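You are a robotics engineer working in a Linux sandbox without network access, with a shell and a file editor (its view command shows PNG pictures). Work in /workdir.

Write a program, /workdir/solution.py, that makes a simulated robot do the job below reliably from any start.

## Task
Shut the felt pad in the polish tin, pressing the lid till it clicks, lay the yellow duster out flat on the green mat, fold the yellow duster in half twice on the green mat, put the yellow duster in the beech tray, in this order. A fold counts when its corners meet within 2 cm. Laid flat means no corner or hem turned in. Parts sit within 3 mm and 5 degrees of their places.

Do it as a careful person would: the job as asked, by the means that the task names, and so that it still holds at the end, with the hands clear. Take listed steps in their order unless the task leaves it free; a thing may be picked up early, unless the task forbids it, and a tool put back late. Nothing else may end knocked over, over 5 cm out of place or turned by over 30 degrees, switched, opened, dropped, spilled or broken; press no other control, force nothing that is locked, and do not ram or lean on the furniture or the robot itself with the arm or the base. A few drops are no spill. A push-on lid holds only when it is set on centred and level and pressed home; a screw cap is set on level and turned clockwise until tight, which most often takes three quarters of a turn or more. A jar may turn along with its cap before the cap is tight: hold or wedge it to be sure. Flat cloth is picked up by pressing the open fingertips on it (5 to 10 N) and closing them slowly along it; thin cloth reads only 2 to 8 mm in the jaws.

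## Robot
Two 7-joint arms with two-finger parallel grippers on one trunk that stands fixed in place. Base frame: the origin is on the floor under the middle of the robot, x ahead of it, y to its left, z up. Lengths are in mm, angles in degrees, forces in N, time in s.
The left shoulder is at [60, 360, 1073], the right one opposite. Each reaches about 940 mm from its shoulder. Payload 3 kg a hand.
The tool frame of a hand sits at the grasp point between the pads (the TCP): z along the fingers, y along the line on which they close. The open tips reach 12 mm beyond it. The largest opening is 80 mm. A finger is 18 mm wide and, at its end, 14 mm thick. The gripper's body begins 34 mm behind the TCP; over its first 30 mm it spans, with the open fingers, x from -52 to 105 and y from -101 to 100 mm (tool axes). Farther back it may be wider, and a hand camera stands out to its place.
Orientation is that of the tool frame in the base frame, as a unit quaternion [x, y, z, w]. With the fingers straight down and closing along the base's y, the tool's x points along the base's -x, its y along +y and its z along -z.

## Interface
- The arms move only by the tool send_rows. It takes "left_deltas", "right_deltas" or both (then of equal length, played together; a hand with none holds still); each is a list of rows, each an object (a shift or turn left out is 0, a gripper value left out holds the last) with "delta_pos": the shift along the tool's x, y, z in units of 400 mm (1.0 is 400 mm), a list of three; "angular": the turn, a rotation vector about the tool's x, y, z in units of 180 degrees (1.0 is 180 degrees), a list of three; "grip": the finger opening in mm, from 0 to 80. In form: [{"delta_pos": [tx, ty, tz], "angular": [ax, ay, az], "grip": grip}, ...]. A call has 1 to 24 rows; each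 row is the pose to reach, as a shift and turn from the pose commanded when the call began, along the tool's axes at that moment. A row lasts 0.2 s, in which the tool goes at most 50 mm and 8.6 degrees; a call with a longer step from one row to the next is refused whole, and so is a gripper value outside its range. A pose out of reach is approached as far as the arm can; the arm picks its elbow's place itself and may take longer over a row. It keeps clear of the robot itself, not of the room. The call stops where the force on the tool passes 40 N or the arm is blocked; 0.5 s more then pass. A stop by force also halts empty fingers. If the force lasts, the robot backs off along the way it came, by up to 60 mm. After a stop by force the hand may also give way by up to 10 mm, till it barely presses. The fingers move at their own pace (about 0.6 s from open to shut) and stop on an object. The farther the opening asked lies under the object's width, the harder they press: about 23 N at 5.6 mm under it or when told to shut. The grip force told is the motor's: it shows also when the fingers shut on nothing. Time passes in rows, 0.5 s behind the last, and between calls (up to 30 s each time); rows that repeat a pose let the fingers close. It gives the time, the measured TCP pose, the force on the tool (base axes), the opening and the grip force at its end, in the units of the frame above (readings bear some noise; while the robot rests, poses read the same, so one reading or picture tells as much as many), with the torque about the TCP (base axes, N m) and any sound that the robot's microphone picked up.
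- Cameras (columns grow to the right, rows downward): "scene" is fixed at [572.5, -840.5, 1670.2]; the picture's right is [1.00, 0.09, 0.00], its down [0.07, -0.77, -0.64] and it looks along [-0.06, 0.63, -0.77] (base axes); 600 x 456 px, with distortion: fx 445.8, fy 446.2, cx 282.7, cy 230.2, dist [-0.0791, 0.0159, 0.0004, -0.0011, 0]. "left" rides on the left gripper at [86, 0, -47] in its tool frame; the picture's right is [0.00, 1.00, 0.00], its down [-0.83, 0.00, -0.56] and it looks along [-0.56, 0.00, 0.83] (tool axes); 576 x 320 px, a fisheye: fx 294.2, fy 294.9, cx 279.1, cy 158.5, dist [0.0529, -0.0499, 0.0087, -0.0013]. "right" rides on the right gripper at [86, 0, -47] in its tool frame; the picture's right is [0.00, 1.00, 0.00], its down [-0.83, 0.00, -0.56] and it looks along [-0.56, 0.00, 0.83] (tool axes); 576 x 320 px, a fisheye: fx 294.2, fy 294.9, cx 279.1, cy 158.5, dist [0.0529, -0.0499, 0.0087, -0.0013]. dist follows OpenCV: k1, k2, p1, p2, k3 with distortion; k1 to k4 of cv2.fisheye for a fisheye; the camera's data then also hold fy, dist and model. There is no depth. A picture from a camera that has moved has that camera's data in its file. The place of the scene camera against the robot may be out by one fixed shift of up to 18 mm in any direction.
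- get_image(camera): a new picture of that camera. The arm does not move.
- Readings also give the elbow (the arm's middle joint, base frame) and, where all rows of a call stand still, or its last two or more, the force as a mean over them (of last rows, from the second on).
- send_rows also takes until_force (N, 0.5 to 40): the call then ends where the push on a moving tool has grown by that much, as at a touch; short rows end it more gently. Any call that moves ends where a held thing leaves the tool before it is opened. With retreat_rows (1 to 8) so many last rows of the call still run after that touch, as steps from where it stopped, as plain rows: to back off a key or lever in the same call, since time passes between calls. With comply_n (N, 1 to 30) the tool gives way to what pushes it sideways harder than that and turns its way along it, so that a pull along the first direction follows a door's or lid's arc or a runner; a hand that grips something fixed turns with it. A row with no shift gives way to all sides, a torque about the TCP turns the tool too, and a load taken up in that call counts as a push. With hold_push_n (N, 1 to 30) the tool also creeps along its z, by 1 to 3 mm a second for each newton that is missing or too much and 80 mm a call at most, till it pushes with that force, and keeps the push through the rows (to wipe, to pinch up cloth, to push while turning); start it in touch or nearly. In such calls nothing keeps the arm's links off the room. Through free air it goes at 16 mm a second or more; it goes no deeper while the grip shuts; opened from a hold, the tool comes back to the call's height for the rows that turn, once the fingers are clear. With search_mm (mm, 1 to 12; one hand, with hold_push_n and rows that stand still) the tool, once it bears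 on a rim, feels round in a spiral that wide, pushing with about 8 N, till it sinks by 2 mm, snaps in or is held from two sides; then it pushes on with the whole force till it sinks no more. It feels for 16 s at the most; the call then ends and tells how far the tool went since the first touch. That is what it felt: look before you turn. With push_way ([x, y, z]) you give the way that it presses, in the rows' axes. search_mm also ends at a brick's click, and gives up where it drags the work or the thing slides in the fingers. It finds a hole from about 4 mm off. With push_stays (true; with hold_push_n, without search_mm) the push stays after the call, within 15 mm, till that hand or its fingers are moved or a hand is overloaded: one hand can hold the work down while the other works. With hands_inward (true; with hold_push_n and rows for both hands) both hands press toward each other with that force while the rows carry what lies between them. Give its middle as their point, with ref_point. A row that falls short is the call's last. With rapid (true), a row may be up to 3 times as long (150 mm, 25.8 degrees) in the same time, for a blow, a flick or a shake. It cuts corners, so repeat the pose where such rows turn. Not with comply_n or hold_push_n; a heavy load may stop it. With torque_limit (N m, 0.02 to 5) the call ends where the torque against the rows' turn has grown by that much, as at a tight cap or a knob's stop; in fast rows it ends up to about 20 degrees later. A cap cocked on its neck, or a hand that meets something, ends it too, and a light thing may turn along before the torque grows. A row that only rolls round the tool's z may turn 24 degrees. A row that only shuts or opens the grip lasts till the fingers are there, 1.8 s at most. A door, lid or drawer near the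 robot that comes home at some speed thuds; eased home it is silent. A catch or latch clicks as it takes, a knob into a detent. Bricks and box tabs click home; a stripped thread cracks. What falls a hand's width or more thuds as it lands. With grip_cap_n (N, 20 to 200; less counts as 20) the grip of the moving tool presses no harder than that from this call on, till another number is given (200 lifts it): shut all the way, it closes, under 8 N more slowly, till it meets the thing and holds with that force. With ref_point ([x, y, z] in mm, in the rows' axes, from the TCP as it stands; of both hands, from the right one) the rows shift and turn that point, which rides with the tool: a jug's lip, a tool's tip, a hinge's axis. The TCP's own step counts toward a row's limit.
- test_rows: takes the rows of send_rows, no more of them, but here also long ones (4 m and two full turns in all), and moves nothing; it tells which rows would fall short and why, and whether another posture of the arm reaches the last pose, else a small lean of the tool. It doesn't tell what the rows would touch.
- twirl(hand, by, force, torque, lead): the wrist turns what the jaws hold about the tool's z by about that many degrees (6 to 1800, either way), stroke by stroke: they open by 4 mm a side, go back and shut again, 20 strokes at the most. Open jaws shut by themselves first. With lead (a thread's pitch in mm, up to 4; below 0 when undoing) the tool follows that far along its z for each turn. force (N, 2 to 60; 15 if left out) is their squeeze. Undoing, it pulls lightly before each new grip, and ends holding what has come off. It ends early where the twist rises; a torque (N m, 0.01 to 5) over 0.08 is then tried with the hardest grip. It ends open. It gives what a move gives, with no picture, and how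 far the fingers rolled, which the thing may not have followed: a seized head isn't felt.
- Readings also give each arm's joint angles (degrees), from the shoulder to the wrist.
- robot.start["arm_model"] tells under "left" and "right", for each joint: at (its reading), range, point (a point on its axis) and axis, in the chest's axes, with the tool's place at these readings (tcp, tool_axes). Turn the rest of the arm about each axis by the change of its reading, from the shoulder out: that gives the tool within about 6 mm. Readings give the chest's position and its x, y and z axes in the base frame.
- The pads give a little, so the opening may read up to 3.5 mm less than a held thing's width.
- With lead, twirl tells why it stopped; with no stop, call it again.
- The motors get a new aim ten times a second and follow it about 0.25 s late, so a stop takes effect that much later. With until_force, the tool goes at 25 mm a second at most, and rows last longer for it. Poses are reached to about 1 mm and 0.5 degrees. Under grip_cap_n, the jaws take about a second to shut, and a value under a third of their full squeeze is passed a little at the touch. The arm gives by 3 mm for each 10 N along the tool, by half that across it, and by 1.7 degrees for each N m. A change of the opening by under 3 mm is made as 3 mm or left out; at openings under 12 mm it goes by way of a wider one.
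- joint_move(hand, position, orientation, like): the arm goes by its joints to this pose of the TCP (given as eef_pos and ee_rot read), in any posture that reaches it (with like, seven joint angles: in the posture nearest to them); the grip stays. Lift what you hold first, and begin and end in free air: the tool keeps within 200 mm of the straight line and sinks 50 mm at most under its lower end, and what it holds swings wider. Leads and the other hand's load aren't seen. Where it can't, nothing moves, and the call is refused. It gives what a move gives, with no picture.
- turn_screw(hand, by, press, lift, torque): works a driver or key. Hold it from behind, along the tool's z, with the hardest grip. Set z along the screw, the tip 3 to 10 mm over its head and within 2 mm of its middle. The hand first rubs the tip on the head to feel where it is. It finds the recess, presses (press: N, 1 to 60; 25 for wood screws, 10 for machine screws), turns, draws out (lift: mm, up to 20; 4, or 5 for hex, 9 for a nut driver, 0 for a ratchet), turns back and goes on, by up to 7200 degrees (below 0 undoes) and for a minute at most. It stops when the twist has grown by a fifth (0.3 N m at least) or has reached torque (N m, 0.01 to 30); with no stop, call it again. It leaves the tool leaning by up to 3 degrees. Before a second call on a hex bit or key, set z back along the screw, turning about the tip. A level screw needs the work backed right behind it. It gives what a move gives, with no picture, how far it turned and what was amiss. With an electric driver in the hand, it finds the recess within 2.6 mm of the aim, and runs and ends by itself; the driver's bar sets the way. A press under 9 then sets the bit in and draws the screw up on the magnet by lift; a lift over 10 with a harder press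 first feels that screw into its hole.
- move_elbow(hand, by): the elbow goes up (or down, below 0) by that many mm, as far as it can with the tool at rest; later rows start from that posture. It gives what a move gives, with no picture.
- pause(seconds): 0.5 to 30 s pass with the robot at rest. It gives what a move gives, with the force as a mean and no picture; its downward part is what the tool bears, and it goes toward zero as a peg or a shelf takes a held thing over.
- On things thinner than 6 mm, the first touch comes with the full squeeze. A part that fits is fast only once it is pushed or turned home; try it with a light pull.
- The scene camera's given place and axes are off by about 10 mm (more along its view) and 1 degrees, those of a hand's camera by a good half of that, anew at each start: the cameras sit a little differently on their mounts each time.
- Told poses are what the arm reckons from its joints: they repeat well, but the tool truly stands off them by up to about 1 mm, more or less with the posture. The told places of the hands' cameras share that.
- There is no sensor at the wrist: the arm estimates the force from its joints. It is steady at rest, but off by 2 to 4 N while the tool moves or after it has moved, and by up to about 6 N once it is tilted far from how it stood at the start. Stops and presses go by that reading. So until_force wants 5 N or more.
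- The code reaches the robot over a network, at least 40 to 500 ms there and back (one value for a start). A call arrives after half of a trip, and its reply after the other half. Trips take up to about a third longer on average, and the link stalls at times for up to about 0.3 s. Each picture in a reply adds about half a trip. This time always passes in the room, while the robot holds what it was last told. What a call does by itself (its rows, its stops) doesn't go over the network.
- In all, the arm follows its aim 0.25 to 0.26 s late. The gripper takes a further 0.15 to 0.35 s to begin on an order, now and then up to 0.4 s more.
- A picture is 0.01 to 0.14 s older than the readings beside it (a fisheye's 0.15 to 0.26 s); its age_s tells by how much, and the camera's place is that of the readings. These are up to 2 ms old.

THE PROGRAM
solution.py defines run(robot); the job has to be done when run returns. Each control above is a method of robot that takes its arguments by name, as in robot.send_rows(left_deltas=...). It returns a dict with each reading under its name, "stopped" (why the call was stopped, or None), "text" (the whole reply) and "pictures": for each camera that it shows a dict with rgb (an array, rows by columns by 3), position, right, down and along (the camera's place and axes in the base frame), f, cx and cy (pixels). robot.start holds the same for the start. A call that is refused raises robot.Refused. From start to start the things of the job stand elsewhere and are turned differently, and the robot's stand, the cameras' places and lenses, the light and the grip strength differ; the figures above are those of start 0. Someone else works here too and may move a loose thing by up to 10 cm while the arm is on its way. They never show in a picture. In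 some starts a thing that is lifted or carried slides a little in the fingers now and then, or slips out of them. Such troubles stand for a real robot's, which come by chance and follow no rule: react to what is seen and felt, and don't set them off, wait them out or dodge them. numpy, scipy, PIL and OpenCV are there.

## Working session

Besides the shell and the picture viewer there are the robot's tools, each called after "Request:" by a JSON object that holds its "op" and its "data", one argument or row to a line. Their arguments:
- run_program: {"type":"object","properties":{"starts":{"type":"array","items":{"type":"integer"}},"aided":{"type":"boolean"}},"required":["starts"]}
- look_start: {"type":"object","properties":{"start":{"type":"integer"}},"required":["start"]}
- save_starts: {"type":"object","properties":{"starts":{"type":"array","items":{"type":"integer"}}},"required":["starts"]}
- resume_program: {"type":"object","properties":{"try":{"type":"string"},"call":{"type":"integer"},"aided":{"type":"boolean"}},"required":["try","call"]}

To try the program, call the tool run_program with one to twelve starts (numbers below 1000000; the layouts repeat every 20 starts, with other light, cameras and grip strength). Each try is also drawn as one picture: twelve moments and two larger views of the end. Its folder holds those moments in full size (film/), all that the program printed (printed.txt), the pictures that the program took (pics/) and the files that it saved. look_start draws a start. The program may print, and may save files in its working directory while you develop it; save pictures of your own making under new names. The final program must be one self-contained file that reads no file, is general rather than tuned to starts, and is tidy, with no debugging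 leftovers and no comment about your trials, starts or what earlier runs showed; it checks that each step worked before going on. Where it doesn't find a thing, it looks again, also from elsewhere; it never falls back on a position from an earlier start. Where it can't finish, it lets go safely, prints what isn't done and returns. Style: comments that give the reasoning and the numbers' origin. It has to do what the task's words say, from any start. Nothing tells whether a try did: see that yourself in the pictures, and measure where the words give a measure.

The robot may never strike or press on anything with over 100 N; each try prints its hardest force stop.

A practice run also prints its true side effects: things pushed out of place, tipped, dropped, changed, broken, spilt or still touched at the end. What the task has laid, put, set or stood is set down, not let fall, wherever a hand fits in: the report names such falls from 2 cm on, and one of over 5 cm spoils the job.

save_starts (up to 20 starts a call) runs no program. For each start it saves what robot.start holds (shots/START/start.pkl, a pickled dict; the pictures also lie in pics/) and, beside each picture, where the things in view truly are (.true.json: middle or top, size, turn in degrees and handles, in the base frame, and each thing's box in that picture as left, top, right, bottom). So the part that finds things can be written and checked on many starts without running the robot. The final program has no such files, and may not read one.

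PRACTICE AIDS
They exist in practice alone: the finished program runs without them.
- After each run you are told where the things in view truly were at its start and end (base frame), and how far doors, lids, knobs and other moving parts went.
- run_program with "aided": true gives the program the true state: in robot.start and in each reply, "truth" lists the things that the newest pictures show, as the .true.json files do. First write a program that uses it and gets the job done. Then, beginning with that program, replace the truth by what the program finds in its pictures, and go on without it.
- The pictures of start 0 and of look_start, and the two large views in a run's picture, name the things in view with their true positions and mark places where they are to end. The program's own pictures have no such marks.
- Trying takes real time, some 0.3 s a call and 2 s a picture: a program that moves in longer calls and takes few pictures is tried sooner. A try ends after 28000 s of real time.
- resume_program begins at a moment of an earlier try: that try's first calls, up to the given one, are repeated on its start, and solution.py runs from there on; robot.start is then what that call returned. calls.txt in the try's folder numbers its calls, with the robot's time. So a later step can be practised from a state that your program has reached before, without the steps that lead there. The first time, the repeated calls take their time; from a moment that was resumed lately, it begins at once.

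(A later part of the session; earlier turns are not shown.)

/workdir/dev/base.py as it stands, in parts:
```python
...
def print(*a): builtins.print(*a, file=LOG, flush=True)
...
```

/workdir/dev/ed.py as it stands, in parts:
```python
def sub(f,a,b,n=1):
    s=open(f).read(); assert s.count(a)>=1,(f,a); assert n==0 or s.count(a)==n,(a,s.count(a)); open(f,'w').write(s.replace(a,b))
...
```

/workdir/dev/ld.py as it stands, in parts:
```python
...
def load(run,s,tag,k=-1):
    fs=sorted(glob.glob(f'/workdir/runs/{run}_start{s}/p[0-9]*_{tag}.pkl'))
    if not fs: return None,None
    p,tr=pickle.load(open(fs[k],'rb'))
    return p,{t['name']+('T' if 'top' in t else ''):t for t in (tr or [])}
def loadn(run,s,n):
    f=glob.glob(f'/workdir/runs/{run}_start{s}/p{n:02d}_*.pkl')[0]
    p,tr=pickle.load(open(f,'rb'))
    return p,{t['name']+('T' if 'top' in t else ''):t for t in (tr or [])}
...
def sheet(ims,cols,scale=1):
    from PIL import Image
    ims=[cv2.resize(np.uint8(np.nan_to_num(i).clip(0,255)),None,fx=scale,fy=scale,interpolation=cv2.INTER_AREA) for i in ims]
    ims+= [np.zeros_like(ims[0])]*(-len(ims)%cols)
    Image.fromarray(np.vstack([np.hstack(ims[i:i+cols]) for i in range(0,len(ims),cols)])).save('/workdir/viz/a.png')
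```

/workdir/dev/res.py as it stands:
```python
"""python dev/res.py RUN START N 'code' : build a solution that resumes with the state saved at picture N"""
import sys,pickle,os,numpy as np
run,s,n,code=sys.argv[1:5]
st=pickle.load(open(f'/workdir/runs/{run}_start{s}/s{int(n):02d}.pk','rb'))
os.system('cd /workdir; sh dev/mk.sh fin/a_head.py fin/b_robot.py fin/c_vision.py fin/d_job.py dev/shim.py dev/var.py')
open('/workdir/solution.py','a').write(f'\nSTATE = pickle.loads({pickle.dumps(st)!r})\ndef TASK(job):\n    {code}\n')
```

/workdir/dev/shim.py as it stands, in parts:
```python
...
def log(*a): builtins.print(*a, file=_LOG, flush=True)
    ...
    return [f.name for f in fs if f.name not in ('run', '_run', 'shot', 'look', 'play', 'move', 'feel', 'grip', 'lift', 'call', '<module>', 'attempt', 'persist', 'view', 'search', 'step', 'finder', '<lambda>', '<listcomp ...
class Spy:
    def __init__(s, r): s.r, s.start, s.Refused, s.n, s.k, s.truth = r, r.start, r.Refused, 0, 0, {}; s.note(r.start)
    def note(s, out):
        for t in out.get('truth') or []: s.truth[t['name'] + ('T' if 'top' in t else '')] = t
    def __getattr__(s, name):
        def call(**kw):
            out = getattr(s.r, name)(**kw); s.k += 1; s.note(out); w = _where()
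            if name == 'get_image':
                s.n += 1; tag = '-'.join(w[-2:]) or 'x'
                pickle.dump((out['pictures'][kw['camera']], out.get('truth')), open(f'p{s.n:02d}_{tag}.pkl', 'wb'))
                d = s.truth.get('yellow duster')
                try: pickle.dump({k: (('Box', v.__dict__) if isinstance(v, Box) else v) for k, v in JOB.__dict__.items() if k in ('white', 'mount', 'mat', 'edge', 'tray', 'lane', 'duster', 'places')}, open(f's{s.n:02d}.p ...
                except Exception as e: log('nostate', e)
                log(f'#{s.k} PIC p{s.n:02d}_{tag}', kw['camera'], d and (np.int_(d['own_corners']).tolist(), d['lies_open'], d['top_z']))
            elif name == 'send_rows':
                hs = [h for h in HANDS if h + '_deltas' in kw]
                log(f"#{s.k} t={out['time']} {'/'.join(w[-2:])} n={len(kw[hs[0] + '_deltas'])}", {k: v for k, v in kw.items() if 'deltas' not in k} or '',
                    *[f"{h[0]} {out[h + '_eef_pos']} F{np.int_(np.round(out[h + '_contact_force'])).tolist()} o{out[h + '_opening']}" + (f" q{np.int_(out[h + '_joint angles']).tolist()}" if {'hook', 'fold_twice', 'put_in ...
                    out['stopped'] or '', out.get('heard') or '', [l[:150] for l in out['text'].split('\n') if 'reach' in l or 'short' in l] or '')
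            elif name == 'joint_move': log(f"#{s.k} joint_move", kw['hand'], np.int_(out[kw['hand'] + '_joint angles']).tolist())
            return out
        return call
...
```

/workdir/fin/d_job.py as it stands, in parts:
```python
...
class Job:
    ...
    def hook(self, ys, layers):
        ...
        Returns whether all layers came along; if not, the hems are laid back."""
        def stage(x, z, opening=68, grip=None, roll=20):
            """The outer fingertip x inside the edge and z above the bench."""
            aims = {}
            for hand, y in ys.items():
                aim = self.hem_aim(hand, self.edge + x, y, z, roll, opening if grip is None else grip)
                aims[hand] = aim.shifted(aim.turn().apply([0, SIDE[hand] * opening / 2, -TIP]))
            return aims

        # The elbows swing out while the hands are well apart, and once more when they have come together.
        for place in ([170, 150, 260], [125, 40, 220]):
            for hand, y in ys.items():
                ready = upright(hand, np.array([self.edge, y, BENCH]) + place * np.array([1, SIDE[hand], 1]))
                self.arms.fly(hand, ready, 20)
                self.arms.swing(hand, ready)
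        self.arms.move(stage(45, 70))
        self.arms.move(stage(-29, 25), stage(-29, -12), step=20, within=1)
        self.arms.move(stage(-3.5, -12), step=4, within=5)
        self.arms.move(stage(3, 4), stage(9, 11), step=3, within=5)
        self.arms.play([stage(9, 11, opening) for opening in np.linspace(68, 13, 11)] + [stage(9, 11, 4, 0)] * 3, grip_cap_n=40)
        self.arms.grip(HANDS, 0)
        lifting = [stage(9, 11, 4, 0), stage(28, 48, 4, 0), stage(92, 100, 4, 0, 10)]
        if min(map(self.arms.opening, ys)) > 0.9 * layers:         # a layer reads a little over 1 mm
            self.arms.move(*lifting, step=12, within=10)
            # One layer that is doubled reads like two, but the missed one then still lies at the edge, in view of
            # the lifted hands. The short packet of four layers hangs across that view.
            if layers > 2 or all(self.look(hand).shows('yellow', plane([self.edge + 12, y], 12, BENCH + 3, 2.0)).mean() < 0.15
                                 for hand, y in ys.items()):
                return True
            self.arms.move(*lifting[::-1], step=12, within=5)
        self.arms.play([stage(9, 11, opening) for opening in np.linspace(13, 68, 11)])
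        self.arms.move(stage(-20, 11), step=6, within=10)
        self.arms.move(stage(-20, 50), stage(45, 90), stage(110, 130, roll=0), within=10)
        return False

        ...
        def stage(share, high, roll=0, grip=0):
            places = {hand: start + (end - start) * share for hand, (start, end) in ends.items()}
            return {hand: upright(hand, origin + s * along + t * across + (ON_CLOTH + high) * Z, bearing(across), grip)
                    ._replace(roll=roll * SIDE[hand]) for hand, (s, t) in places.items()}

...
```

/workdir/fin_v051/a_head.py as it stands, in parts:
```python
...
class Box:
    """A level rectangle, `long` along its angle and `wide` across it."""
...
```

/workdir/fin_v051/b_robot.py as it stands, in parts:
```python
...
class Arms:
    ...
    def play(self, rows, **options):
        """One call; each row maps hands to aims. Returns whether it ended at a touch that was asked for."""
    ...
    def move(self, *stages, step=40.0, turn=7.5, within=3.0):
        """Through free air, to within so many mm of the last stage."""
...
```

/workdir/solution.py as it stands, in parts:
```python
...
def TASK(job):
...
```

```bash
cd /workdir; cut -c1-400 runs/054_start275/log.txt; python - <<'E'
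exec(open('/workdir/dev/ld.py').read())
ims=[loadn('054',275,n)[0]['rgb'] for n in (1,2,3,4)]
sheet(ims,2,1.3)
E
```

```text
#2 PIC p01__resumed-TASK left ([[254, -111, 780], [251, -108, 782], [244, -111, 770], [249, -110, 759]], 0.23, 782.0)
#4 PIC p02__resumed-TASK right ([[254, -111, 780], [251, -108, 782], [244, -111, 770], [249, -110, 759]], 0.23, 782.0)
time: 539.3
left_eef_pos: [254.7, 5.2, 763.7]
left_ee_rot: [0.706, 0.672, 0.027, 0.222]
left_contact_force: [3.5, -2.0, 6.8]
left_mean force: [3.45, -1.95, 6.77]
left_moment: [0.05, 0.39, 0.16]
left_opening: 5.1
left_grasp_force: 26.1
left_joint angles: [-12.9, 44.7, 59.4, 150.5, -126.9, 41.7, 61.8]
left_elbow: [322.2, 347.0, 1268.0]
right_eef_pos: [254.6, -103.3, 763.8]
right_ee_rot: [0.699, -0.692, 0.097, -0.151]
right_contact_force: [-0.7, -0.6, 2.0]
right_mean force: [-0.61, -0.54, 2.13]
right_moment: [0.09, 0.08, -0.04]
right_opening: 13.6
right_grasp_force: 25.2
right_joint angles: [-26.1, 37.7, 63.2, 161.2, -119.2, 43.8, 54.2]
right_elbow: [292.0, -392.0, 1299.9]
chest position: [-0.1, 0.2, 1073.0]
chest axes: [[1.0, 0.0, 0.0], [0.0, 1.0, 0.0], [0.0, 0.0, 1.0]]
#5 t=541.1 _resumed/TASK n=1 {'grip_cap_n': 40} r [254.4, -103.3, 763.3] F[-1, -1, 1] o21.8   
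#6 t=543.2 _resumed/TASK n=1 {'grip_cap_n': 40} r [254.5, -103.2, 763.9] F[0, -1, 1] o12.6   
24.1
#8 PIC p03__resumed-TASK right ([[253, -112, 780], [250, -109, 781], [244, -111, 770], [248, -105, 767]], 0.23, 781.0)
#9 t=546.0 _resumed/TASK n=1 {'grip_cap_n': 200} r [254.5, -103.2, 763.9] F[0, -1, 1] o12.6   
24.0
#11 PIC p04__resumed-TASK right ([[253, -112, 780], [250, -109, 781], [244, -111, 770], [248, -105, 767]], 0.23, 781.0)
```

View /workdir/viz/a.png

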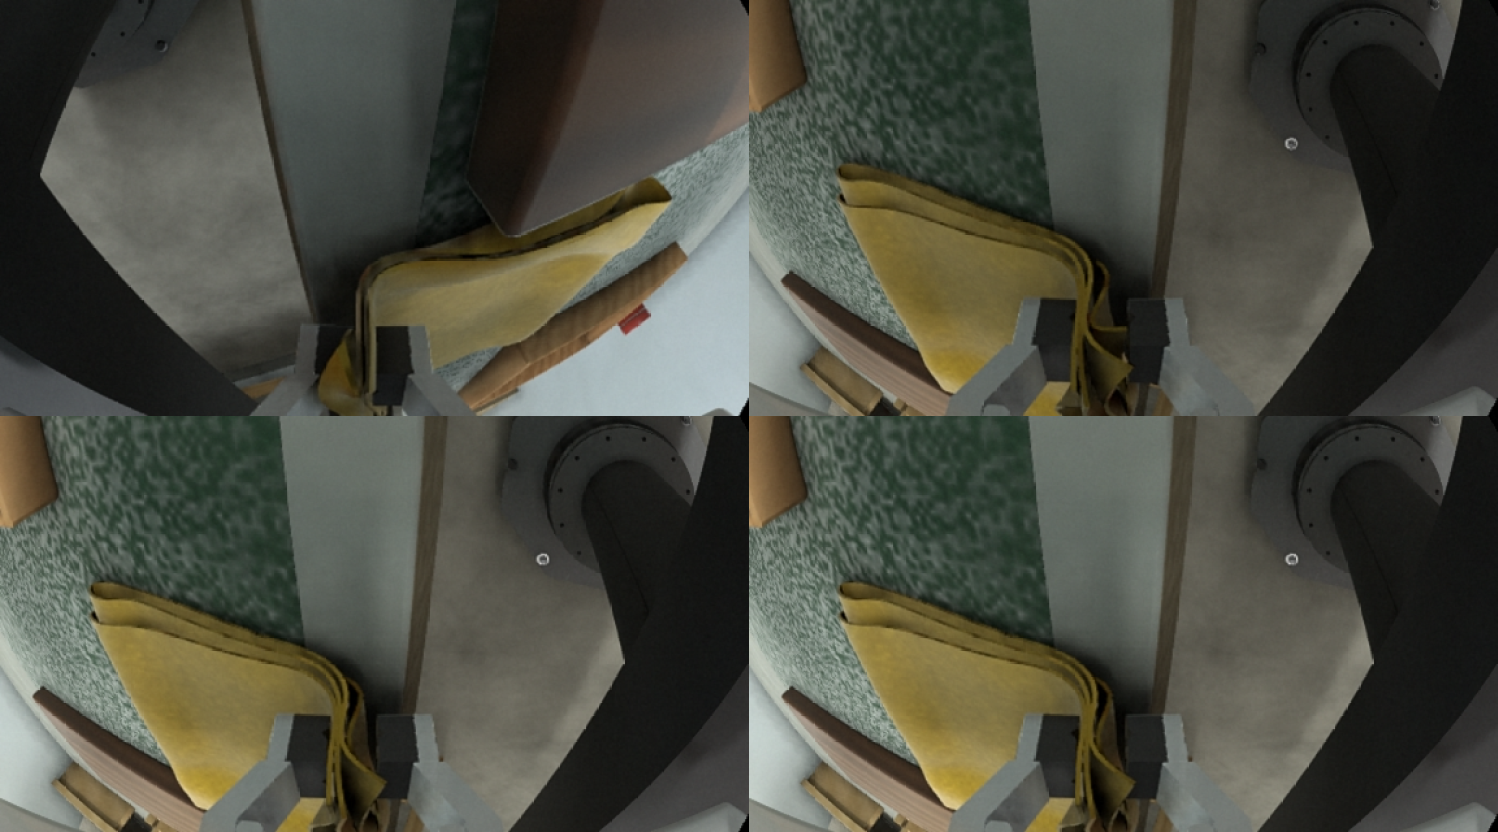

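```bash
cd /workdir; cat > dev/t31.py <<'E'
"""packet hook: overhang and y of each true corner (bottom first) against the jaw readings and the end spread"""
import sys,glob,re,pickle,numpy as np
np.set_printoptions(precision=0,suppress=True,linewidth=200)
for run in sys.argv[1:]:
  for d in sorted(glob.glob(f'/workdir/runs/{run}_start*')):
    L=open(d+'/log.txt').read().split('\n'); last=None; line=None
    for l in L:
        m=re.match(r'#(\d+) PIC p(\d+)_(\S+) \w+ \((\[\[.*\]\]), ([\d.]+), ([\d.]+)\)',l)
        if m and 'see_duster' in m.group(3):
            last=(int(m.group(2)),np.array(eval(m.group(4)),float),float(m.group(5)))
            if 'put_in_tray' in m.group(3):
                c=last[1]; print('      -> end', 'spread %.0f'%max(np.linalg.norm(a-b) for a in c for b in c),'z',c[:,2], 'top',m.group(6))
        if '/hook' in l and 'grip_cap_n' in l and 'n=1 ' in l and last[2]<.35:
            st=pickle.load(open(f'{d}/s{last[0]:02d}.pk','rb')); c=last[1]; 
            ry=float(re.findall(r'r \[[^,]*, ([^,]*),',l)[0])
            print(d.split('/')[-1], 'over',st['edge']-c[:,0],'out',ry-c[:,1],'z',c[:,2]-740,re.findall(r' o([\d.]+)',l),end='')
E
python dev/t31.py 044 051 053
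```

```text
044_start212 over [13. 19. 19. 16.] out [ 7.  9. 12.  7.] z [ 6.  4. -4. -4.] ['4.9', '4.9']044_start213 over [11. 17. 18. 15.] out [10. 11. 14. 11.] z [ 9.  5.  0. -1.] ['5.9', '4.2']044_start214 over [11. 16.  7.  8.] out [ 7.  7. 18. 12.] z [10.  3.  2.  1.] ['4.1', '4.3']044_start215 over [11. 17. 14. 12.] out [11. 11. 15.  8.] z [ 5.  3.  0. -1.] ['6.2', '4.3']044_start216 over [10. 14. 16. 14.] out [ 9. 10. 13.  7.] z [6. 4. 1. 0.] ['4.6', '4.2']044_start217 over [10. 16. 15. 14.] out [10. 10. 10.  6.] z [ 6.  3.  0. -1.] ['4.3', '4.3']044_start219 over [14. 18.  9.  7.] out [ 8.  9. 17. 12.] z [6. 3. 2. 1.] ['5.1', '5.1']044_start221 over [10. 16. 14. 12.] out [ 8.  9. 13.  8.] z [6. 5. 1. 0.] ['4.7', '4.4']044_start223 over [12. 14.  9.  8.] out [15. 16. 22. 22.] z [10.  9.  3.  1.] ['4.6', '4.3']044_start224 over [10. 14. 14. 12.] out [13. 16. 22. 16.] z [ 7.  3.  1. -1.] ['4.8', '4.4']044_start230 over [ 8. 19. 14. 12.] out [ 8.  7. 15.  8.] z [8. 5. 2. 1.] ['4.5', '4.9']051_start240 over [ 14.  16. -18. -17.] out [ 5.  5. 24. 19.] z [ 0. -5.  1.  1.] ['5.0', '2.5']051_start240 over [ 20.  11. -10. -10.] out [ 3.  1. 23. 18.] z [ -8. -18.   1.   1.] ['4.3', '3.2']051_start240 over [ 13.  13. -14. -15.] out [ 5. -1. 22. 17.] z [-10. -18.   1.   1.] ['3.6', '3.2']051_start240 over [ 11.  13. -18. -19.] out [11.  4. 25. 21.] z [ -9. -15.   2.   1.] ['3.2', '3.2']051_start241 over [ 7. 18.  3.  2.] out [ 8. 11. 15. 12.] z [11.  2.  2.  1.] ['4.2', '4.8']051_start243 over [12. 15. -1. -2.] out [11. 14. 22. 16.] z [5. 1. 3. 1.] ['4.3', '4.0']051_start245 over [11. 14.  5.  4.] out [10. 13. 16. 13.] z [6. 3. 3. 1.] ['4.4', '4.6']051_start248 over [13. 15.  3. -1.] out [14. 16. 14. 14.] z [3. 1. 2. 1.] ['4.2', '3.8']051_start250 over [11. 14. -2. -5.] out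 [ 8. 12. 19. 16.] z [8. 1. 3. 1.] ['5.7', '3.4']051_start250 over [14. 15.  0. -3.] out [11. 13. 19. 16.] z [ 5. -1.  3.  1.] ['4.2', '3.4']051_start250 over [13. 15.  0. -3.] out [14. 13. 21. 16.] z [ 3. -3.  3.  1.] ['4.2', '3.4']051_start250 over [13. 14.  1. -2.] out [14. 12. 19. 15.] z [ 4. -4.  3.  1.] ['4.2', '3.8']051_start252 over [14. 16.  6.  2.] out [11. 14. 17. 12.] z [4. 2. 2. 1.] ['5.5', '4.4']051_start253 over [12. 16.  4.  2.] out [16. 18. 15. 13.] z [5. 3. 3. 1.] ['4.8', '4.5']051_start255 over [ 6. 15.  1.  3.] out [16. 14. 19. 18.] z [6. 1. 2. 1.] ['4.4', '4.8']051_start256 over [10. 14.  6.  5.] out [ 8. 12. 18. 12.] z [7. 5. 2. 1.] ['4.6', '4.9']051_start258 over [13. 16.  1. -1.] out [16. 19. 15. 12.] z [6. 3. 2. 1.] ['4.7', '3.9']051_start259 over [11. 15.  4.  2.] out [14. 13. 17. 13.] z [4. 2. 2. 1.] ['4.3', '4.3']053_start260 over [12. 17. 17. 14.] out [12. 14. 14. 12.] z [ 6.  3. -1. -2.] ['5.6', '13.3']      -> end spread 5 z [751. 750. 749. 747.] top 771.0
053_start262 over [ 8. 15. 14. 11.] out [11. 10. 13.  9.] z [6. 3. 2. 1.] ['4.0', '4.0']      -> end spread 7 z [752. 750. 749. 747.] top 768.0
053_start264 over [10. 18. 15. 12.] out [10.  9. 14. 13.] z [7. 5. 1. 0.] ['4.1', '4.3']      -> end spread 8 z [753. 750. 749. 747.] top 770.0
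053_start267 over [10. 15. 17. 14.] out [12. 12. 12.  8.] z [ 6.  4.  1. -1.] ['4.3', '4.3']      -> end spread 8 z [751. 750. 749. 747.] top 769.0
053_start269 over [ 8. 15. 16. 13.] out [11. 12. 14. 13.] z [ 6.  4.  1. -1.] ['5.3', '4.6']      -> end spread 8 z [752. 750. 749. 747.] top 767.0
053_start270 over [11. 18. 15. 12.] out [10. 11. 14. 10.] z [ 7.  5.  0. -1.] ['3.9', '3.9']      -> end spread 8 z [752. 750. 748. 747.] top 767.0
053_start271 over [11. 18. 17. 15.] out [12. 12. 13.  5.] z [ 6.  4. -3. -4.] ['4.6', '4.6']      -> end spread 27 z [761. 760. 757. 747.] top 769.0
053_start272 over [10. 15. 18. 13.] out [12. 13. 11.  9.] z [ 7.  5. -1. -1.] ['4.2', '5.1']      -> end spread 9 z [751. 750. 748. 747.] top 775.0
053_start274 over [12. 16. 14. 12.] out [10. 10. 16. 10.] z [ 5.  3.  0. -1.] ['4.6', '4.0']      -> end spread 7 z [752. 750. 749. 747.] top 768.0
053_start275 over [10. 18. 16. 14.] out [12. 12. 14. 12.] z [ 6.  5. -1. -2.] ['5.1', '13.6']      -> end spread 151 z [747. 749. 788. 747.] top 797.0
053_start277 over [10. 16. 17. 15.] out [17. 14. 12.  9.] z [ 5.  5. -3. -4.] ['4.5', '5.3']      -> end spread 14 z [753. 753. 749. 747.] top 767.0
```

```bash
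cd /workdir; python dev/res.py 053 271 44 "A=job.arms
    job.look('right')
    P={h:A.pose(h) for h in HANDS}
    A.move({h:P[h].shifted(np.array([19,0,37])) for h in HANDS},{h:P[h].shifted(np.array([83,0,89]))._replace(roll=10*SIDE[h]) for h in HANDS},step=12,within=10)
    job.look('right')"
```

```text
(no output)
```

Request:
{"op": "resume_program", "data": {
  "try": "053_start271",
  "call": 285,
  "aided": true
}}

```text
start 271: the program ran to its end; ended at 456 s after 5 calls; force stops 0; side effects: pk cloth is still touched; picture: runs/055_start271/film.png
truly, at the start (base frame, mm): polish tin middle [725.0, -276.0, 760.0], turned 112.0 degrees; felt pad middle [642.0, -276.0, 749.0], turned 106.0 degrees; red tin lid middle [712.0, -372.0, 748.0], turned -146.0 degrees; yellow duster middle [521.0, 235.0, 763.0], its own corners [[398.0, 184.0, 753.0], [355.0, 250.0, 741.0], [648.0, 290.0, 773.0], [692.0, 215.0, 761.0]], 37% lying open; green mat top [538.0, -50.0, 740.0], turned -90.0 degrees; beech tray top [448.0, -391.0, 746.0], turned -90.0 degrees; polished walnut board middle [597.0, 223.0, 750.0], turned -93.0 degrees; raised ash panel middle [633.0, 435.0, 808.0], turned -90.0 degrees; raised ash panel middle [563.0, 435.0, 808.0], turned -90.0 degrees; beech tray middle [448.0, -391.0, 753.0], turned -90.0 degrees; oak end rail middle [418.0, 410.0, 750.0], turned -91.0 degrees; oak double grooved rail middle [418.0, 480.0, 750.0], turned -88.0 degrees
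truly, at the end (base frame, mm): polish tin middle [728.0, -277.0, 760.0], turned 111.0 degrees; felt pad middle [732.0, -278.0, 770.0], turned 105.0 degrees; red tin lid middle [728.0, -277.0, 778.0], turned -149.0 degrees; yellow duster middle [399.0, 20.0, 792.0], its own corners [[388.0, -51.0, 863.0], [386.0, -50.0, 866.0], [385.0, -49.0, 864.0], [389.0, -28.0, 840.0]], 12% lying open; green mat top [538.0, -50.0, 740.0], turned -90.0 degrees; beech tray top [502.0, -211.0, 746.0], turned -90.0 degrees; beech tray middle [502.0, -211.0, 753.0], turned -90.0 degrees; polished walnut board middle [597.0, 223.0, 750.0], turned -93.0 degrees; oak end rail middle [418.0, 410.0, 750.0], turned -91.0 degrees; raised ash panel middle [563.0, 435.0, 808.0], turned -90.0 degrees; oak double grooved rail middle [418.0, 480.0, 750.0], turned -88.0 degrees; raised ash panel middle [633.0, 435.0, 808.0], turned -90.0 degrees
```

```bash
cd /workdir; python dev/res.py 053 271 44 "A=job.arms
    job.look('right')
    P={h:A.pose(h) for h in HANDS}
    A.move({h:P[h].shifted(np.array([-5,0,4]))._replace(grip=24) for h in HANDS},step=10,within=10)
    job.look('right')"
```

```text
(no output)
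```

Request:
{"op": "resume_program", "data": {
  "try": "053_start271",
  "call": 288,
  "aided": true
}}

```text
start 271: the program ran to its end; ended at 467 s after 5 calls; force stops 0; side effects: pk cloth is still touched; picture: runs/056_start271/film.png
truly, at the start (base frame, mm): polish tin middle [725.0, -276.0, 760.0], turned 112.0 degrees; felt pad middle [642.0, -276.0, 749.0], turned 106.0 degrees; red tin lid middle [712.0, -372.0, 748.0], turned -146.0 degrees; yellow duster middle [521.0, 235.0, 763.0], its own corners [[398.0, 184.0, 753.0], [355.0, 250.0, 741.0], [648.0, 290.0, 773.0], [692.0, 215.0, 761.0]], 37% lying open; green mat top [538.0, -50.0, 740.0], turned -90.0 degrees; beech tray top [448.0, -391.0, 746.0], turned -90.0 degrees; polished walnut board middle [597.0, 223.0, 750.0], turned -93.0 degrees; raised ash panel middle [633.0, 435.0, 808.0], turned -90.0 degrees; raised ash panel middle [563.0, 435.0, 808.0], turned -90.0 degrees; beech tray middle [448.0, -391.0, 753.0], turned -90.0 degrees; oak end rail middle [418.0, 410.0, 750.0], turned -91.0 degrees; oak double grooved rail middle [418.0, 480.0, 750.0], turned -88.0 degrees
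truly, at the end (base frame, mm): polish tin middle [728.0, -277.0, 760.0], turned 111.0 degrees; red tin lid middle [728.0, -277.0, 778.0], turned -149.0 degrees; yellow duster middle [501.0, -210.0, 754.0], its own corners [[442.0, -282.0, 781.0], [437.0, -279.0, 781.0], [435.0, -277.0, 779.0], [444.0, -257.0, 757.0]], 25% lying open; green mat top [538.0, -50.0, 740.0], turned -90.0 degrees; beech tray top [502.0, -210.0, 746.0], turned -90.0 degrees; beech tray middle [502.0, -210.0, 753.0], turned -90.0 degrees; polished walnut board middle [597.0, 223.0, 750.0], turned -93.0 degrees
```

```bash
cd /workdir; grep -a PIC runs/055_start271/log.txt runs/056_start271/log.txt; python - <<'E'
exec(open('/workdir/dev/ld.py').read())
ims=[loadn(r,271,n)[0]['rgb'] for r in ('055','056') for n in (1,2)]
sheet(ims,2,1.3)
E
```

```text
runs/055_start271/log.txt:#2 PIC p01__resumed-TASK right ([[303, -51, 775], [301, -50, 777], [300, -49, 775], [308, -28, 752]], 0.24, 777.0)
runs/055_start271/log.txt:#5 PIC p02__resumed-TASK right ([[388, -51, 863], [386, -50, 866], [385, -49, 864], [389, -28, 840]], 0.12, 866.0)
runs/056_start271/log.txt:#2 PIC p01__resumed-TASK right ([[452, -282, 782], [450, -280, 784], [449, -279, 782], [457, -258, 759]], 0.24, 784.0)
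runs/056_start271/log.txt:#5 PIC p02__resumed-TASK right ([[442, -282, 781], [437, -279, 781], [435, -277, 779], [444, -257, 757]], 0.25, 781.0)
```

View /workdir/viz/a.png

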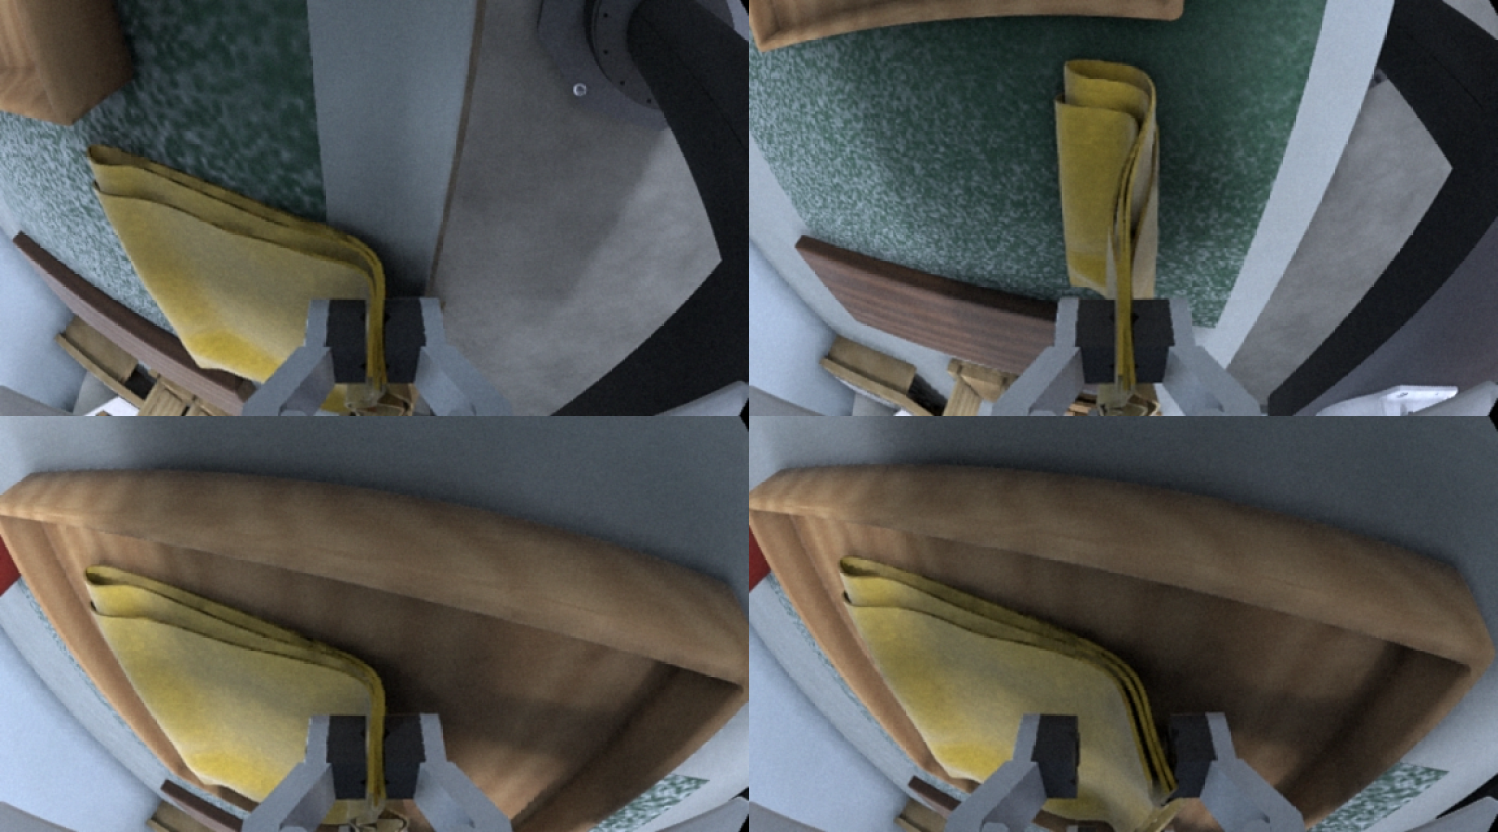

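```bash
cd /workdir; python - <<'E'
exec(open('/workdir/dev/ed.py').read())
sub('/workdir/dev/shim.py', """pickle.dump({k: (('Box', v.__dict__) if isinstance(v, Box) else v) for k, v in JOB.__dict__.items() if k in ('white', 'mount', 'mat', 'edge', 'tray', 'lane', 'duster', 'places')}, open(f's{s.n:02d}.pk', 'wb'))""",
"""pickle.dump({k: _plain(v) for k, v in JOB.__dict__.items() if k not in ('arms', 'held')}, open(f's{s.n:02d}.pk', 'wb'))""")
sub('/workdir/dev/shim.py', "class Spy:", """def _plain(v): return ('Box', v.__dict__) if isinstance(v, Box) else [_plain(x) for x in v] if isinstance(v, list) else v
class Spy:""")
open('/workdir/dev/var.py','w').write('''
def _boxed(v): return Box(v[1]['centre'], v[1]['angle'], v[1]['long'], v[1]['wide']) if isinstance(v, tuple) else [_boxed(x) for x in v] if isinstance(v, list) else v
def _resumed(robot):
    global SPY
    SPY = Spy(robot); job = Job(SPY)
    state = STATES[min(STATES, key=lambda t: abs(t - robot.start['time']))]
    for k, v in state.items(): setattr(job, k, _boxed(v))
    if job.hem_line is None and job.lane is not None: job.hem_line = np.clip(20, job.lane[1] - 25, min(job.lane[1] + 85, job.mat.centre[1] + 115))
    try: TASK(job)
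    except Unfinished as trouble: print('Unfinished:', trouble)
run = _resumed
''')
open('/workdir/dev/res.py','w').write('''"""python dev/res.py 'code' RUN:START:PIC ... : build a solution that resumes with the state saved at those pictures; prints the calls"""
import sys,pickle,os,numpy as np
code=sys.argv[1]; S={}
for a in sys.argv[2:]:
    run,s,n,*k=a.split(':'); d=f'/workdir/runs/{run}_start{s}'
    k=int(k[0]) if k else int([l for l in open(d+'/log.txt') if f'PIC p{int(n):02d}_' in l][0].split()[0][1:])
    t=float([l for l in open(d+'/calls.txt') if l.split()[0]==str(k)][0].split()[1])
    S[t]=pickle.load(open(f'{d}/s{int(n):02d}.pk','rb')); print(f'{run}_start{s} call {k} t={t}')
os.system('cd /workdir; sh dev/mk.sh fin/a_head.py fin/b_robot.py fin/c_vision.py fin/d_job.py dev/shim.py dev/var.py')
open('/workdir/solution.py','a').write(f'\\nSTATES = pickle.loads({pickle.dumps(S)!r})\\ndef TASK(job):\\n    {code}\\n')
''')
sub(J,"def stage(x, z, opening=68, grip=None, roll=20):","def stage(x, z, opening=76, grip=None, roll=20):")
sub(J,"""        self.arms.move(stage(-29, 25), stage(-29, -12), step=20, within=1)
        self.arms.move(stage(-3.5, -12), step=4, within=5)
        self.arms.move(stage(3, 4), stage(9, 11), step=3, within=5)
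        self.arms.play([stage(9, 11, opening) for opening in np.linspace(68, 13, 11)]""","""        self.arms.move(stage(-29, 25), stage(-29, -15), step=20, within=1)
        self.arms.move(stage(-10, -15), step=4, within=5)
        self.arms.move(stage(-2.5, -5), stage(3, 4), stage(9, 11), step=3, within=5)
        self.arms.play([stage(9, 11, opening) for opening in np.linspace(76, 13, 12)]""")
sub(J,"np.linspace(13, 68, 11)","np.linspace(13, 76, 12)")
E
for s in 260 271 275 277; do grep -a "see_duster" runs/053_start$s/log.txt | tail -2 | head -1 | cut -c1-60; done
```

```text
#301 t=539.9 see_duster/fly n=6  r [500.5, -218.3, 1109.4] F
#292 t=471.7 see_duster/fly n=6  r [501.0, -209.3, 1110.5] F
#306 t=561.0 see_duster/fly n=6  r [501.3, -276.4, 1110.0] F
#330 t=501.0 see_duster/fly n=6  r [533.2, -184.3, 1110.0] F
```

```bash
cd /workdir; A=""; for s in 260 271 275 277; do n=$(grep -a "PIC.*see_duster" runs/053_start$s/log.txt | tail -2 | head -1 | sed 's/.*PIC p\([0-9]*\)_.*/\1/'); A="$A 053:$s:$n"; done; echo $A; python dev/res.py "job.see_duster(np.array([job.edge+60,job.hem_line,0]),6)
    job.take_hems('right',18,6)
    job.look('right')" $A
```

```text
053:260:45 053:271:44 053:275:46 053:277:48
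053_start260 call 279 t=488.8
053_start271 call 271 t=424.7
053_start275 call 284 t=504.0
053_start277 call 308 t=453.5
```

Request:
{"op": "resume_program", "data": {
  "try": "053_start260",
  "call": 279,
  "aided": true
}}

```text
start 260: the program ran to its end; ended at 524 s after 21 calls; force stops 0; side effects: pk cloth is still touched; picture: runs/057_start260/film.png
truly, at the start (base frame, mm): polish tin middle [829.0, -362.0, 760.0], turned -110.0 degrees; felt pad middle [712.0, -320.0, 749.0], turned -162.0 degrees; red tin lid middle [707.0, -505.0, 748.0], turned 169.0 degrees; yellow duster middle [519.0, 265.0, 761.0], its own corners [[399.0, 204.0, 761.0], [348.0, 266.0, 761.0], [642.0, 328.0, 749.0], [691.0, 262.0, 761.0]], 37% lying open; green mat top [538.0, -50.0, 740.0], turned -90.0 degrees; beech tray top [441.0, -396.0, 746.0], turned -89.0 degrees; polished walnut board middle [527.0, 191.0, 750.0], turned -87.0 degrees; raised ash panel middle [633.0, 435.0, 808.0], turned -90.0 degrees; raised ash panel middle [563.0, 435.0, 808.0], turned -90.0 degrees; beech tray middle [441.0, -396.0, 753.0], turned -89.0 degrees; oak end rail middle [418.0, 410.0, 750.0], turned -91.0 degrees; oak double grooved rail middle [418.0, 480.0, 750.0], turned -88.0 degrees
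truly, at the end (base frame, mm): polish tin middle [833.0, -365.0, 760.0], turned -109.0 degrees; red tin lid middle [833.0, -365.0, 778.0], turned 175.0 degrees; yellow duster middle [403.0, 7.0, 791.0], its own corners [[390.0, -62.0, 863.0], [389.0, -61.0, 865.0], [388.0, -60.0, 863.0], [388.0, -59.0, 858.0]], 12% lying open; green mat top [538.0, -50.0, 740.0], turned -90.0 degrees; beech tray top [501.0, -220.0, 746.0], turned -90.0 degrees; polished walnut board middle [527.0, 191.0, 750.0], turned -87.0 degrees; beech tray middle [501.0, -220.0, 753.0], turned -90.0 degrees; oak end rail middle [418.0, 410.0, 750.0], turned -91.0 degrees; raised ash panel middle [563.0, 435.0, 808.0], turned -90.0 degrees; oak double grooved rail middle [418.0, 480.0, 750.0], turned -88.0 degrees
```

Request:
{"op": "resume_program", "data": {
  "try": "053_start271",
  "call": 271,
  "aided": true
}}

```text
start 271: the program ran to its end; ended at 458 s after 21 calls; force stops 0; side effects: pk cloth is still touched; picture: runs/058_start271/film.png
truly, at the start (base frame, mm): polish tin middle [725.0, -276.0, 760.0], turned 112.0 degrees; felt pad middle [642.0, -276.0, 749.0], turned 106.0 degrees; red tin lid middle [712.0, -372.0, 748.0], turned -146.0 degrees; yellow duster middle [521.0, 235.0, 763.0], its own corners [[398.0, 184.0, 753.0], [355.0, 250.0, 741.0], [648.0, 290.0, 773.0], [692.0, 215.0, 761.0]], 37% lying open; green mat top [538.0, -50.0, 740.0], turned -90.0 degrees; beech tray top [448.0, -391.0, 746.0], turned -90.0 degrees; polished walnut board middle [597.0, 223.0, 750.0], turned -93.0 degrees; raised ash panel middle [633.0, 435.0, 808.0], turned -90.0 degrees; raised ash panel middle [563.0, 435.0, 808.0], turned -90.0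 degrees; beech tray middle [448.0, -391.0, 753.0], turned -90.0 degrees; oak end rail middle [418.0, 410.0, 750.0], turned -91.0 degrees; oak double grooved rail middle [418.0, 480.0, 750.0], turned -88.0 degrees
truly, at the end (base frame, mm): polish tin middle [728.0, -277.0, 760.0], turned 111.0 degrees; red tin lid middle [728.0, -277.0, 778.0], turned -149.0 degrees; yellow duster middle [400.0, 19.0, 791.0], its own corners [[390.0, -48.0, 863.0], [389.0, -47.0, 866.0], [387.0, -46.0, 864.0], [391.0, -26.0, 842.0]], 12% lying open; green mat top [538.0, -50.0, 740.0], turned -90.0 degrees; beech tray top [502.0, -211.0, 746.0], turned -90.0 degrees; beech tray middle [502.0, -211.0, 753.0], turned -90.0 degrees; polished walnut board middle [597.0, 223.0, 750.0], turned -93.0 degrees; oak end rail middle [418.0, 410.0, 750.0], turned -91.0 degrees; raised ash panel middle [563.0, 435.0, 808.0], turned -90.0 degrees; oak double grooved rail middle [418.0, 480.0, 750.0], turned -88.0 degrees; raised ash panel middle [633.0, 435.0, 808.0], turned -90.0 degrees
```

Request:
{"op": "resume_program", "data": {
  "try": "053_start275",
  "call": 284,
  "aided": true
}}

```text
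start 275: the program ran to its end; ended at 543 s after 20 calls; force stops 0; side effects: pk cloth is still touched; picture: runs/059_start275/film.png
truly, at the start (base frame, mm): polish tin middle [742.0, -420.0, 760.0], turned 54.0 degrees; felt pad middle [679.0, -532.0, 749.0], turned -67.0 degrees; red tin lid middle [745.0, -297.0, 748.0], turned -9.0 degrees; yellow duster middle [474.0, 195.0, 761.0], its own corners [[357.0, 127.0, 761.0], [303.0, 185.0, 761.0], [591.0, 265.0, 748.0], [645.0, 203.0, 760.0]], 37% lying open; green mat top [488.0, -100.0, 740.0], turned -90.0 degrees; beech tray top [456.0, -313.0, 746.0], turned -101.0 degrees; polished walnut board middle [459.0, 125.0, 750.0], turned -84.0 degrees; raised ash panel middle [513.0, 385.0, 808.0], turned -90.0 degrees
truly, at the end (base frame, mm): polish tin middle [744.0, -420.0, 760.0], turned 55.0 degrees; red tin lid middle [744.0, -420.0, 778.0], turned -8.0 degrees; yellow duster middle [352.0, -45.0, 791.0], its own corners [[339.0, -113.0, 861.0], [337.0, -111.0, 865.0], [337.0, -113.0, 860.0], [337.0, -110.0, 856.0]], 12% lying open; green mat top [488.0, -100.0, 740.0], turned -90.0 degrees; beech tray top [502.0, -276.0, 746.0], turned -90.0 degrees; polished walnut board middle [462.0, 140.0, 750.0], turned -87.0 degrees; beech tray middle [502.0, -276.0, 753.0], turned -90.0 degrees; oak end rail middle [368.0, 360.0, 750.0], turned -91.0 degrees; raised ash panel middle [513.0, 385.0, 808.0], turned -90.0 degrees; oak double grooved rail middle [368.0, 430.0, 750.0], turned -88.0 degrees
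```

Request:
{"op": "resume_program", "data": {
  "try": "053_start277",
  "call": 308,
  "aided": true
}}

```text
start 277: the program ran to its end; ended at 483 s after 20 calls; force stops 0; side effects: pk cloth is still touched; picture: runs/060_start277/film.png
truly, at the start (base frame, mm): polish tin middle [813.0, -56.0, 760.0], turned 125.0 degrees; felt pad middle [731.0, -190.0, 749.0], turned -73.0 degrees; red tin lid middle [673.0, -357.0, 748.0], turned 119.0 degrees; yellow duster middle [567.0, 391.0, 764.0], its own corners [[447.0, 329.0, 761.0], [397.0, 391.0, 761.0], [690.0, 456.0, 773.0], [740.0, 387.0, 761.0]], 38% lying open; green mat top [588.0, 100.0, 740.0], turned -90.0 degrees; beech tray top [522.0, -141.0, 746.0], turned -108.0 degrees; polished walnut board middle [573.0, 358.0, 750.0], turned -75.0 degrees; beech tray middle [522.0, -141.0, 753.0], turned -108.0 degrees; raised ash panel middle [613.0, 585.0, 808.0], turned -90.0 degrees; raised ash panel middle [683.0, 585.0, 808.0], turned -90.0 degrees; oak end rail middle [468.0, 560.0, 750.0], turned -91.0 degrees
truly, at the end (base frame, mm): polish tin middle [816.0, -56.0, 760.0], turned 120.0 degrees; red tin lid middle [816.0, -56.0, 778.0], turned 116.0 degrees; yellow duster middle [453.0, 46.0, 789.0], its own corners [[440.0, -28.0, 859.0], [438.0, -22.0, 861.0], [437.0, -20.0, 860.0], [437.0, -17.0, 857.0]], 12% lying open; green mat top [588.0, 100.0, 740.0], turned -90.0 degrees; beech tray top [534.0, -185.0, 746.0], turned -90.0 degrees; beech tray middle [534.0, -185.0, 753.0], turned -90.0 degrees; polished walnut board middle [573.0, 367.0, 750.0], turned -77.0 degrees
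```

```bash
cd /workdir; for d in runs/05[7-9]_* runs/060_*; do echo $d; grep -a "PIC\|grip_cap\|short" $d/log.txt | sed 's/ q\[[^]]*\]//g' | cut -c1-200; done
```

```text
runs/057_start260
#3 PIC p01_TASK-see_duster left ([[286, -63, 746], [281, -64, 743], [281, -64, 739], [284, -62, 738]], 0.26, 763.0)
#17 t=517.2 take_hems/hook n=15 {'grip_cap_n': 40} l [304.8, 58.2, 764.0] F[2, -2, 4] o4.3 r [304.6, -51.0, 763.7] F[1, -2, 2] o4.5   
#18 t=518.2 take_hems/hook n=1 {'grip_cap_n': 40} l [304.8, 58.2, 764.0] F[2, -2, 4] o4.3 r [304.6, -51.0, 763.6] F[1, -2, 2] o4.5   
#21 PIC p02__resumed-TASK right ([[390, -62, 863], [389, -61, 865], [388, -60, 863], [388, -59, 858]], 0.12, 865.0)
runs/058_start271
#3 PIC p01_TASK-see_duster left ([[287, -51, 746], [280, -51, 744], [281, -52, 737], [283, -44, 736]], 0.27, 762.0)
#17 t=452.2 take_hems/hook n=15 {'grip_cap_n': 40} l [305.8, 70.3, 764.7] F[7, -1, 6] o4.2 r [304.6, -39.7, 763.4] F[-1, 2, 1] o4.6   
#18 t=453.0 take_hems/hook n=1 {'grip_cap_n': 40} l [305.8, 70.3, 764.7] F[6, -1, 6] o4.2 r [304.7, -39.7, 763.4] F[0, 2, 1] o4.6   
#21 PIC p02__resumed-TASK right ([[390, -48, 863], [389, -47, 866], [387, -46, 864], [391, -26, 842]], 0.12, 866.0)
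runs/059_start275
#3 PIC p01_TASK-see_duster left ([[238, -115, 746], [230, -115, 745], [232, -117, 739], [234, -115, 738]], 0.26, 762.0)
#16 t=536.4 take_hems/hook n=15 {'grip_cap_n': 40} l [254.7, 5.3, 762.8] F[2, 0, 2] o4.2 r [254.8, -103.6, 763.8] F[-1, -2, 3] o4.4   
#17 t=537.4 take_hems/hook n=1 {'grip_cap_n': 40} l [254.7, 5.3, 762.8] F[2, 0, 2] o4.2 r [254.9, -103.6, 763.8] F[-1, -1, 2] o4.4   
#20 PIC p02__resumed-TASK right ([[339, -113, 861], [337, -111, 865], [337, -113, 860], [337, -110, 856]], 0.12, 865.0)
runs/060_start277
#3 PIC p01_TASK-see_duster left ([[338, -29, 745], [332, -26, 745], [331, -24, 737], [333, -21, 736]], 0.26, 763.0)
#16 t=478.2 take_hems/hook n=15 {'grip_cap_n': 40} l [355.4, 96.5, 764.6] F[3, -1, 6] o4.5 r [354.4, -12.4, 763.5] F[0, 0, 5] o4.5   
#17 t=478.9 take_hems/hook n=1 {'grip_cap_n': 40} l [355.4, 96.5, 764.6] F[3, -2, 6] o4.5 r [354.4, -12.4, 763.5] F[0, 0, 5] o4.5   
#20 PIC p02__resumed-TASK right ([[440, -28, 859], [438, -22, 861], [437, -20, 860], [437, -17, 857]], 0.12, 861.0)
```

```bash
cd /workdir; grep -a "PIC" runs/053_start271/log.txt | tail -9 | cut -c1-160; python dev/res.py "job.see_duster(np.array([job.edge+130,job.hem_line,0]),6)
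    job.take_hems('right',14,6)
    job.look('right')" 053:271:43 053:277:47
```

```text
#227 PIC p39_take_hems-hook right ([[388, 83, 855], [388, 84, 860], [593, 96, 742], [591, 89, 741]], 0.36, 860.0)
#235 PIC p40_fold_twice-see_duster left ([[592, 94, 748], [599, 94, 745], [600, 94, 742], [597, 88, 741]], 0.27, 765.0)
#248 PIC p41_turn_duster-see_duster left ([[361, -52, 748], [354, -52, 745], [354, -52, 742], [356, -45, 741]], 0.27, 762.0)
#251 PIC p42_slide_tray-see_tray right ([[361, -52, 748], [354, -52, 745], [354, -52, 742], [356, -45, 741]], 0.27, 762.0)
#262 PIC p43_slide_tray-see_tray right ([[361, -52, 748], [354, -52, 745], [354, -52, 742], [356, -45, 741]], 0.27, 762.0)
#271 PIC p44_take_hems-see_duster left ([[287, -51, 746], [280, -51, 744], [281, -52, 737], [283, -44, 736]], 0.27, 762.0)
#294 PIC p45_put_in_tray-see_duster right ([[430, -284, 761], [425, -281, 760], [424, -279, 757], [435, -261, 747]], 0.26, 769.0)
#297 PIC p46_slide_tray-see_tray right ([[430, -284, 761], [425, -281, 760], [424, -279, 757], [435, -261, 747]], 0.26, 769.0)
#308 PIC p47_slide_tray-see_tray right ([[375, -464, 761], [369, -461, 760], [369, -460, 757], [379, -442, 747]], 0.26, 769.0)
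053_start271 call 262 t=410.3
053_start277 call 298 t=438.5
```

Request:
{"op": "resume_program", "data": {
  "try": "053_start271",
  "call": 262,
  "aided": true
}}

```text
start 271: the program ran to its end; ended at 460 s after 31 calls; force stops 0; side effects: pk cloth is still touched; picture: runs/061_start271/film.png
truly, at the start (base frame, mm): polish tin middle [725.0, -276.0, 760.0], turned 112.0 degrees; felt pad middle [642.0, -276.0, 749.0], turned 106.0 degrees; red tin lid middle [712.0, -372.0, 748.0], turned -146.0 degrees; yellow duster middle [521.0, 235.0, 763.0], its own corners [[398.0, 184.0, 753.0], [355.0, 250.0, 741.0], [648.0, 290.0, 773.0], [692.0, 215.0, 761.0]], 37% lying open; green mat top [538.0, -50.0, 740.0], turned -90.0 degrees; beech tray top [448.0, -391.0, 746.0], turned -90.0 degrees; polished walnut board middle [597.0, 223.0, 750.0], turned -93.0 degrees; raised ash panel middle [633.0, 435.0, 808.0], turned -90.0 degrees; raised ash panel middle [563.0, 435.0, 808.0], turned -90.0 degrees; beech tray middle [448.0, -391.0, 753.0], turned -90.0 degrees; oak end rail middle [418.0, 410.0, 750.0], turned -91.0 degrees; oak double grooved rail middle [418.0, 480.0, 750.0], turned -88.0 degrees
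truly, at the end (base frame, mm): polish tin middle [728.0, -277.0, 760.0], turned 111.0 degrees; red tin lid middle [728.0, -277.0, 778.0], turned -149.0 degrees; yellow duster middle [401.0, 22.0, 790.0], its own corners [[390.0, -49.0, 860.0], [389.0, -47.0, 864.0], [388.0, -47.0, 862.0], [388.0, -40.0, 857.0]], 12% lying open; green mat top [538.0, -50.0, 740.0], turned -90.0 degrees; beech tray top [502.0, -211.0, 746.0], turned -90.0 degrees; beech tray middle [502.0, -211.0, 753.0], turned -90.0 degrees; polished walnut board middle [597.0, 223.0, 750.0], turned -93.0 degrees; oak end rail middle [418.0, 410.0, 750.0], turned -91.0 degrees; raised ash panel middle [563.0, 435.0, 808.0], turned -90.0 degrees; oak double grooved rail middle [418.0, 480.0, 750.0], turned -88.0 degrees; raised ash panel middle [633.0, 435.0, 808.0], turned -90.0 degrees
```

```bash
cd /workdir; for d in runs/061_*; do echo $d; grep -a "PIC\|grip_cap\|short" $d/log.txt | sed 's/ q\[[^]]*\]//g' | cut -c1-200; done
```

```text
runs/061_start271
#4 PIC p01_TASK-see_duster left ([[361, -52, 748], [354, -52, 745], [354, -52, 742], [356, -45, 741]], 0.27, 762.0)
#12 PIC p02_take_hems-see_duster left ([[292, -50, 748], [285, -50, 745], [285, -50, 742], [287, -43, 741]], 0.27, 762.0)
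#27 t=454.0 take_hems/hook n=15 {'grip_cap_n': 40} l [305.3, 71.0, 764.3] F[6, -1, 6] o4.2 r [304.9, -38.4, 763.1] F[0, 2, 2] o4.6   
#28 t=454.8 take_hems/hook n=1 {'grip_cap_n': 40} l [305.3, 71.0, 764.3] F[6, -1, 7] o4.2 r [304.9, -38.4, 763.1] F[0, 2, 2] o4.6   
#31 PIC p03__resumed-TASK right ([[390, -49, 860], [389, -47, 864], [388, -47, 862], [388, -40, 857]], 0.12, 864.0)
```

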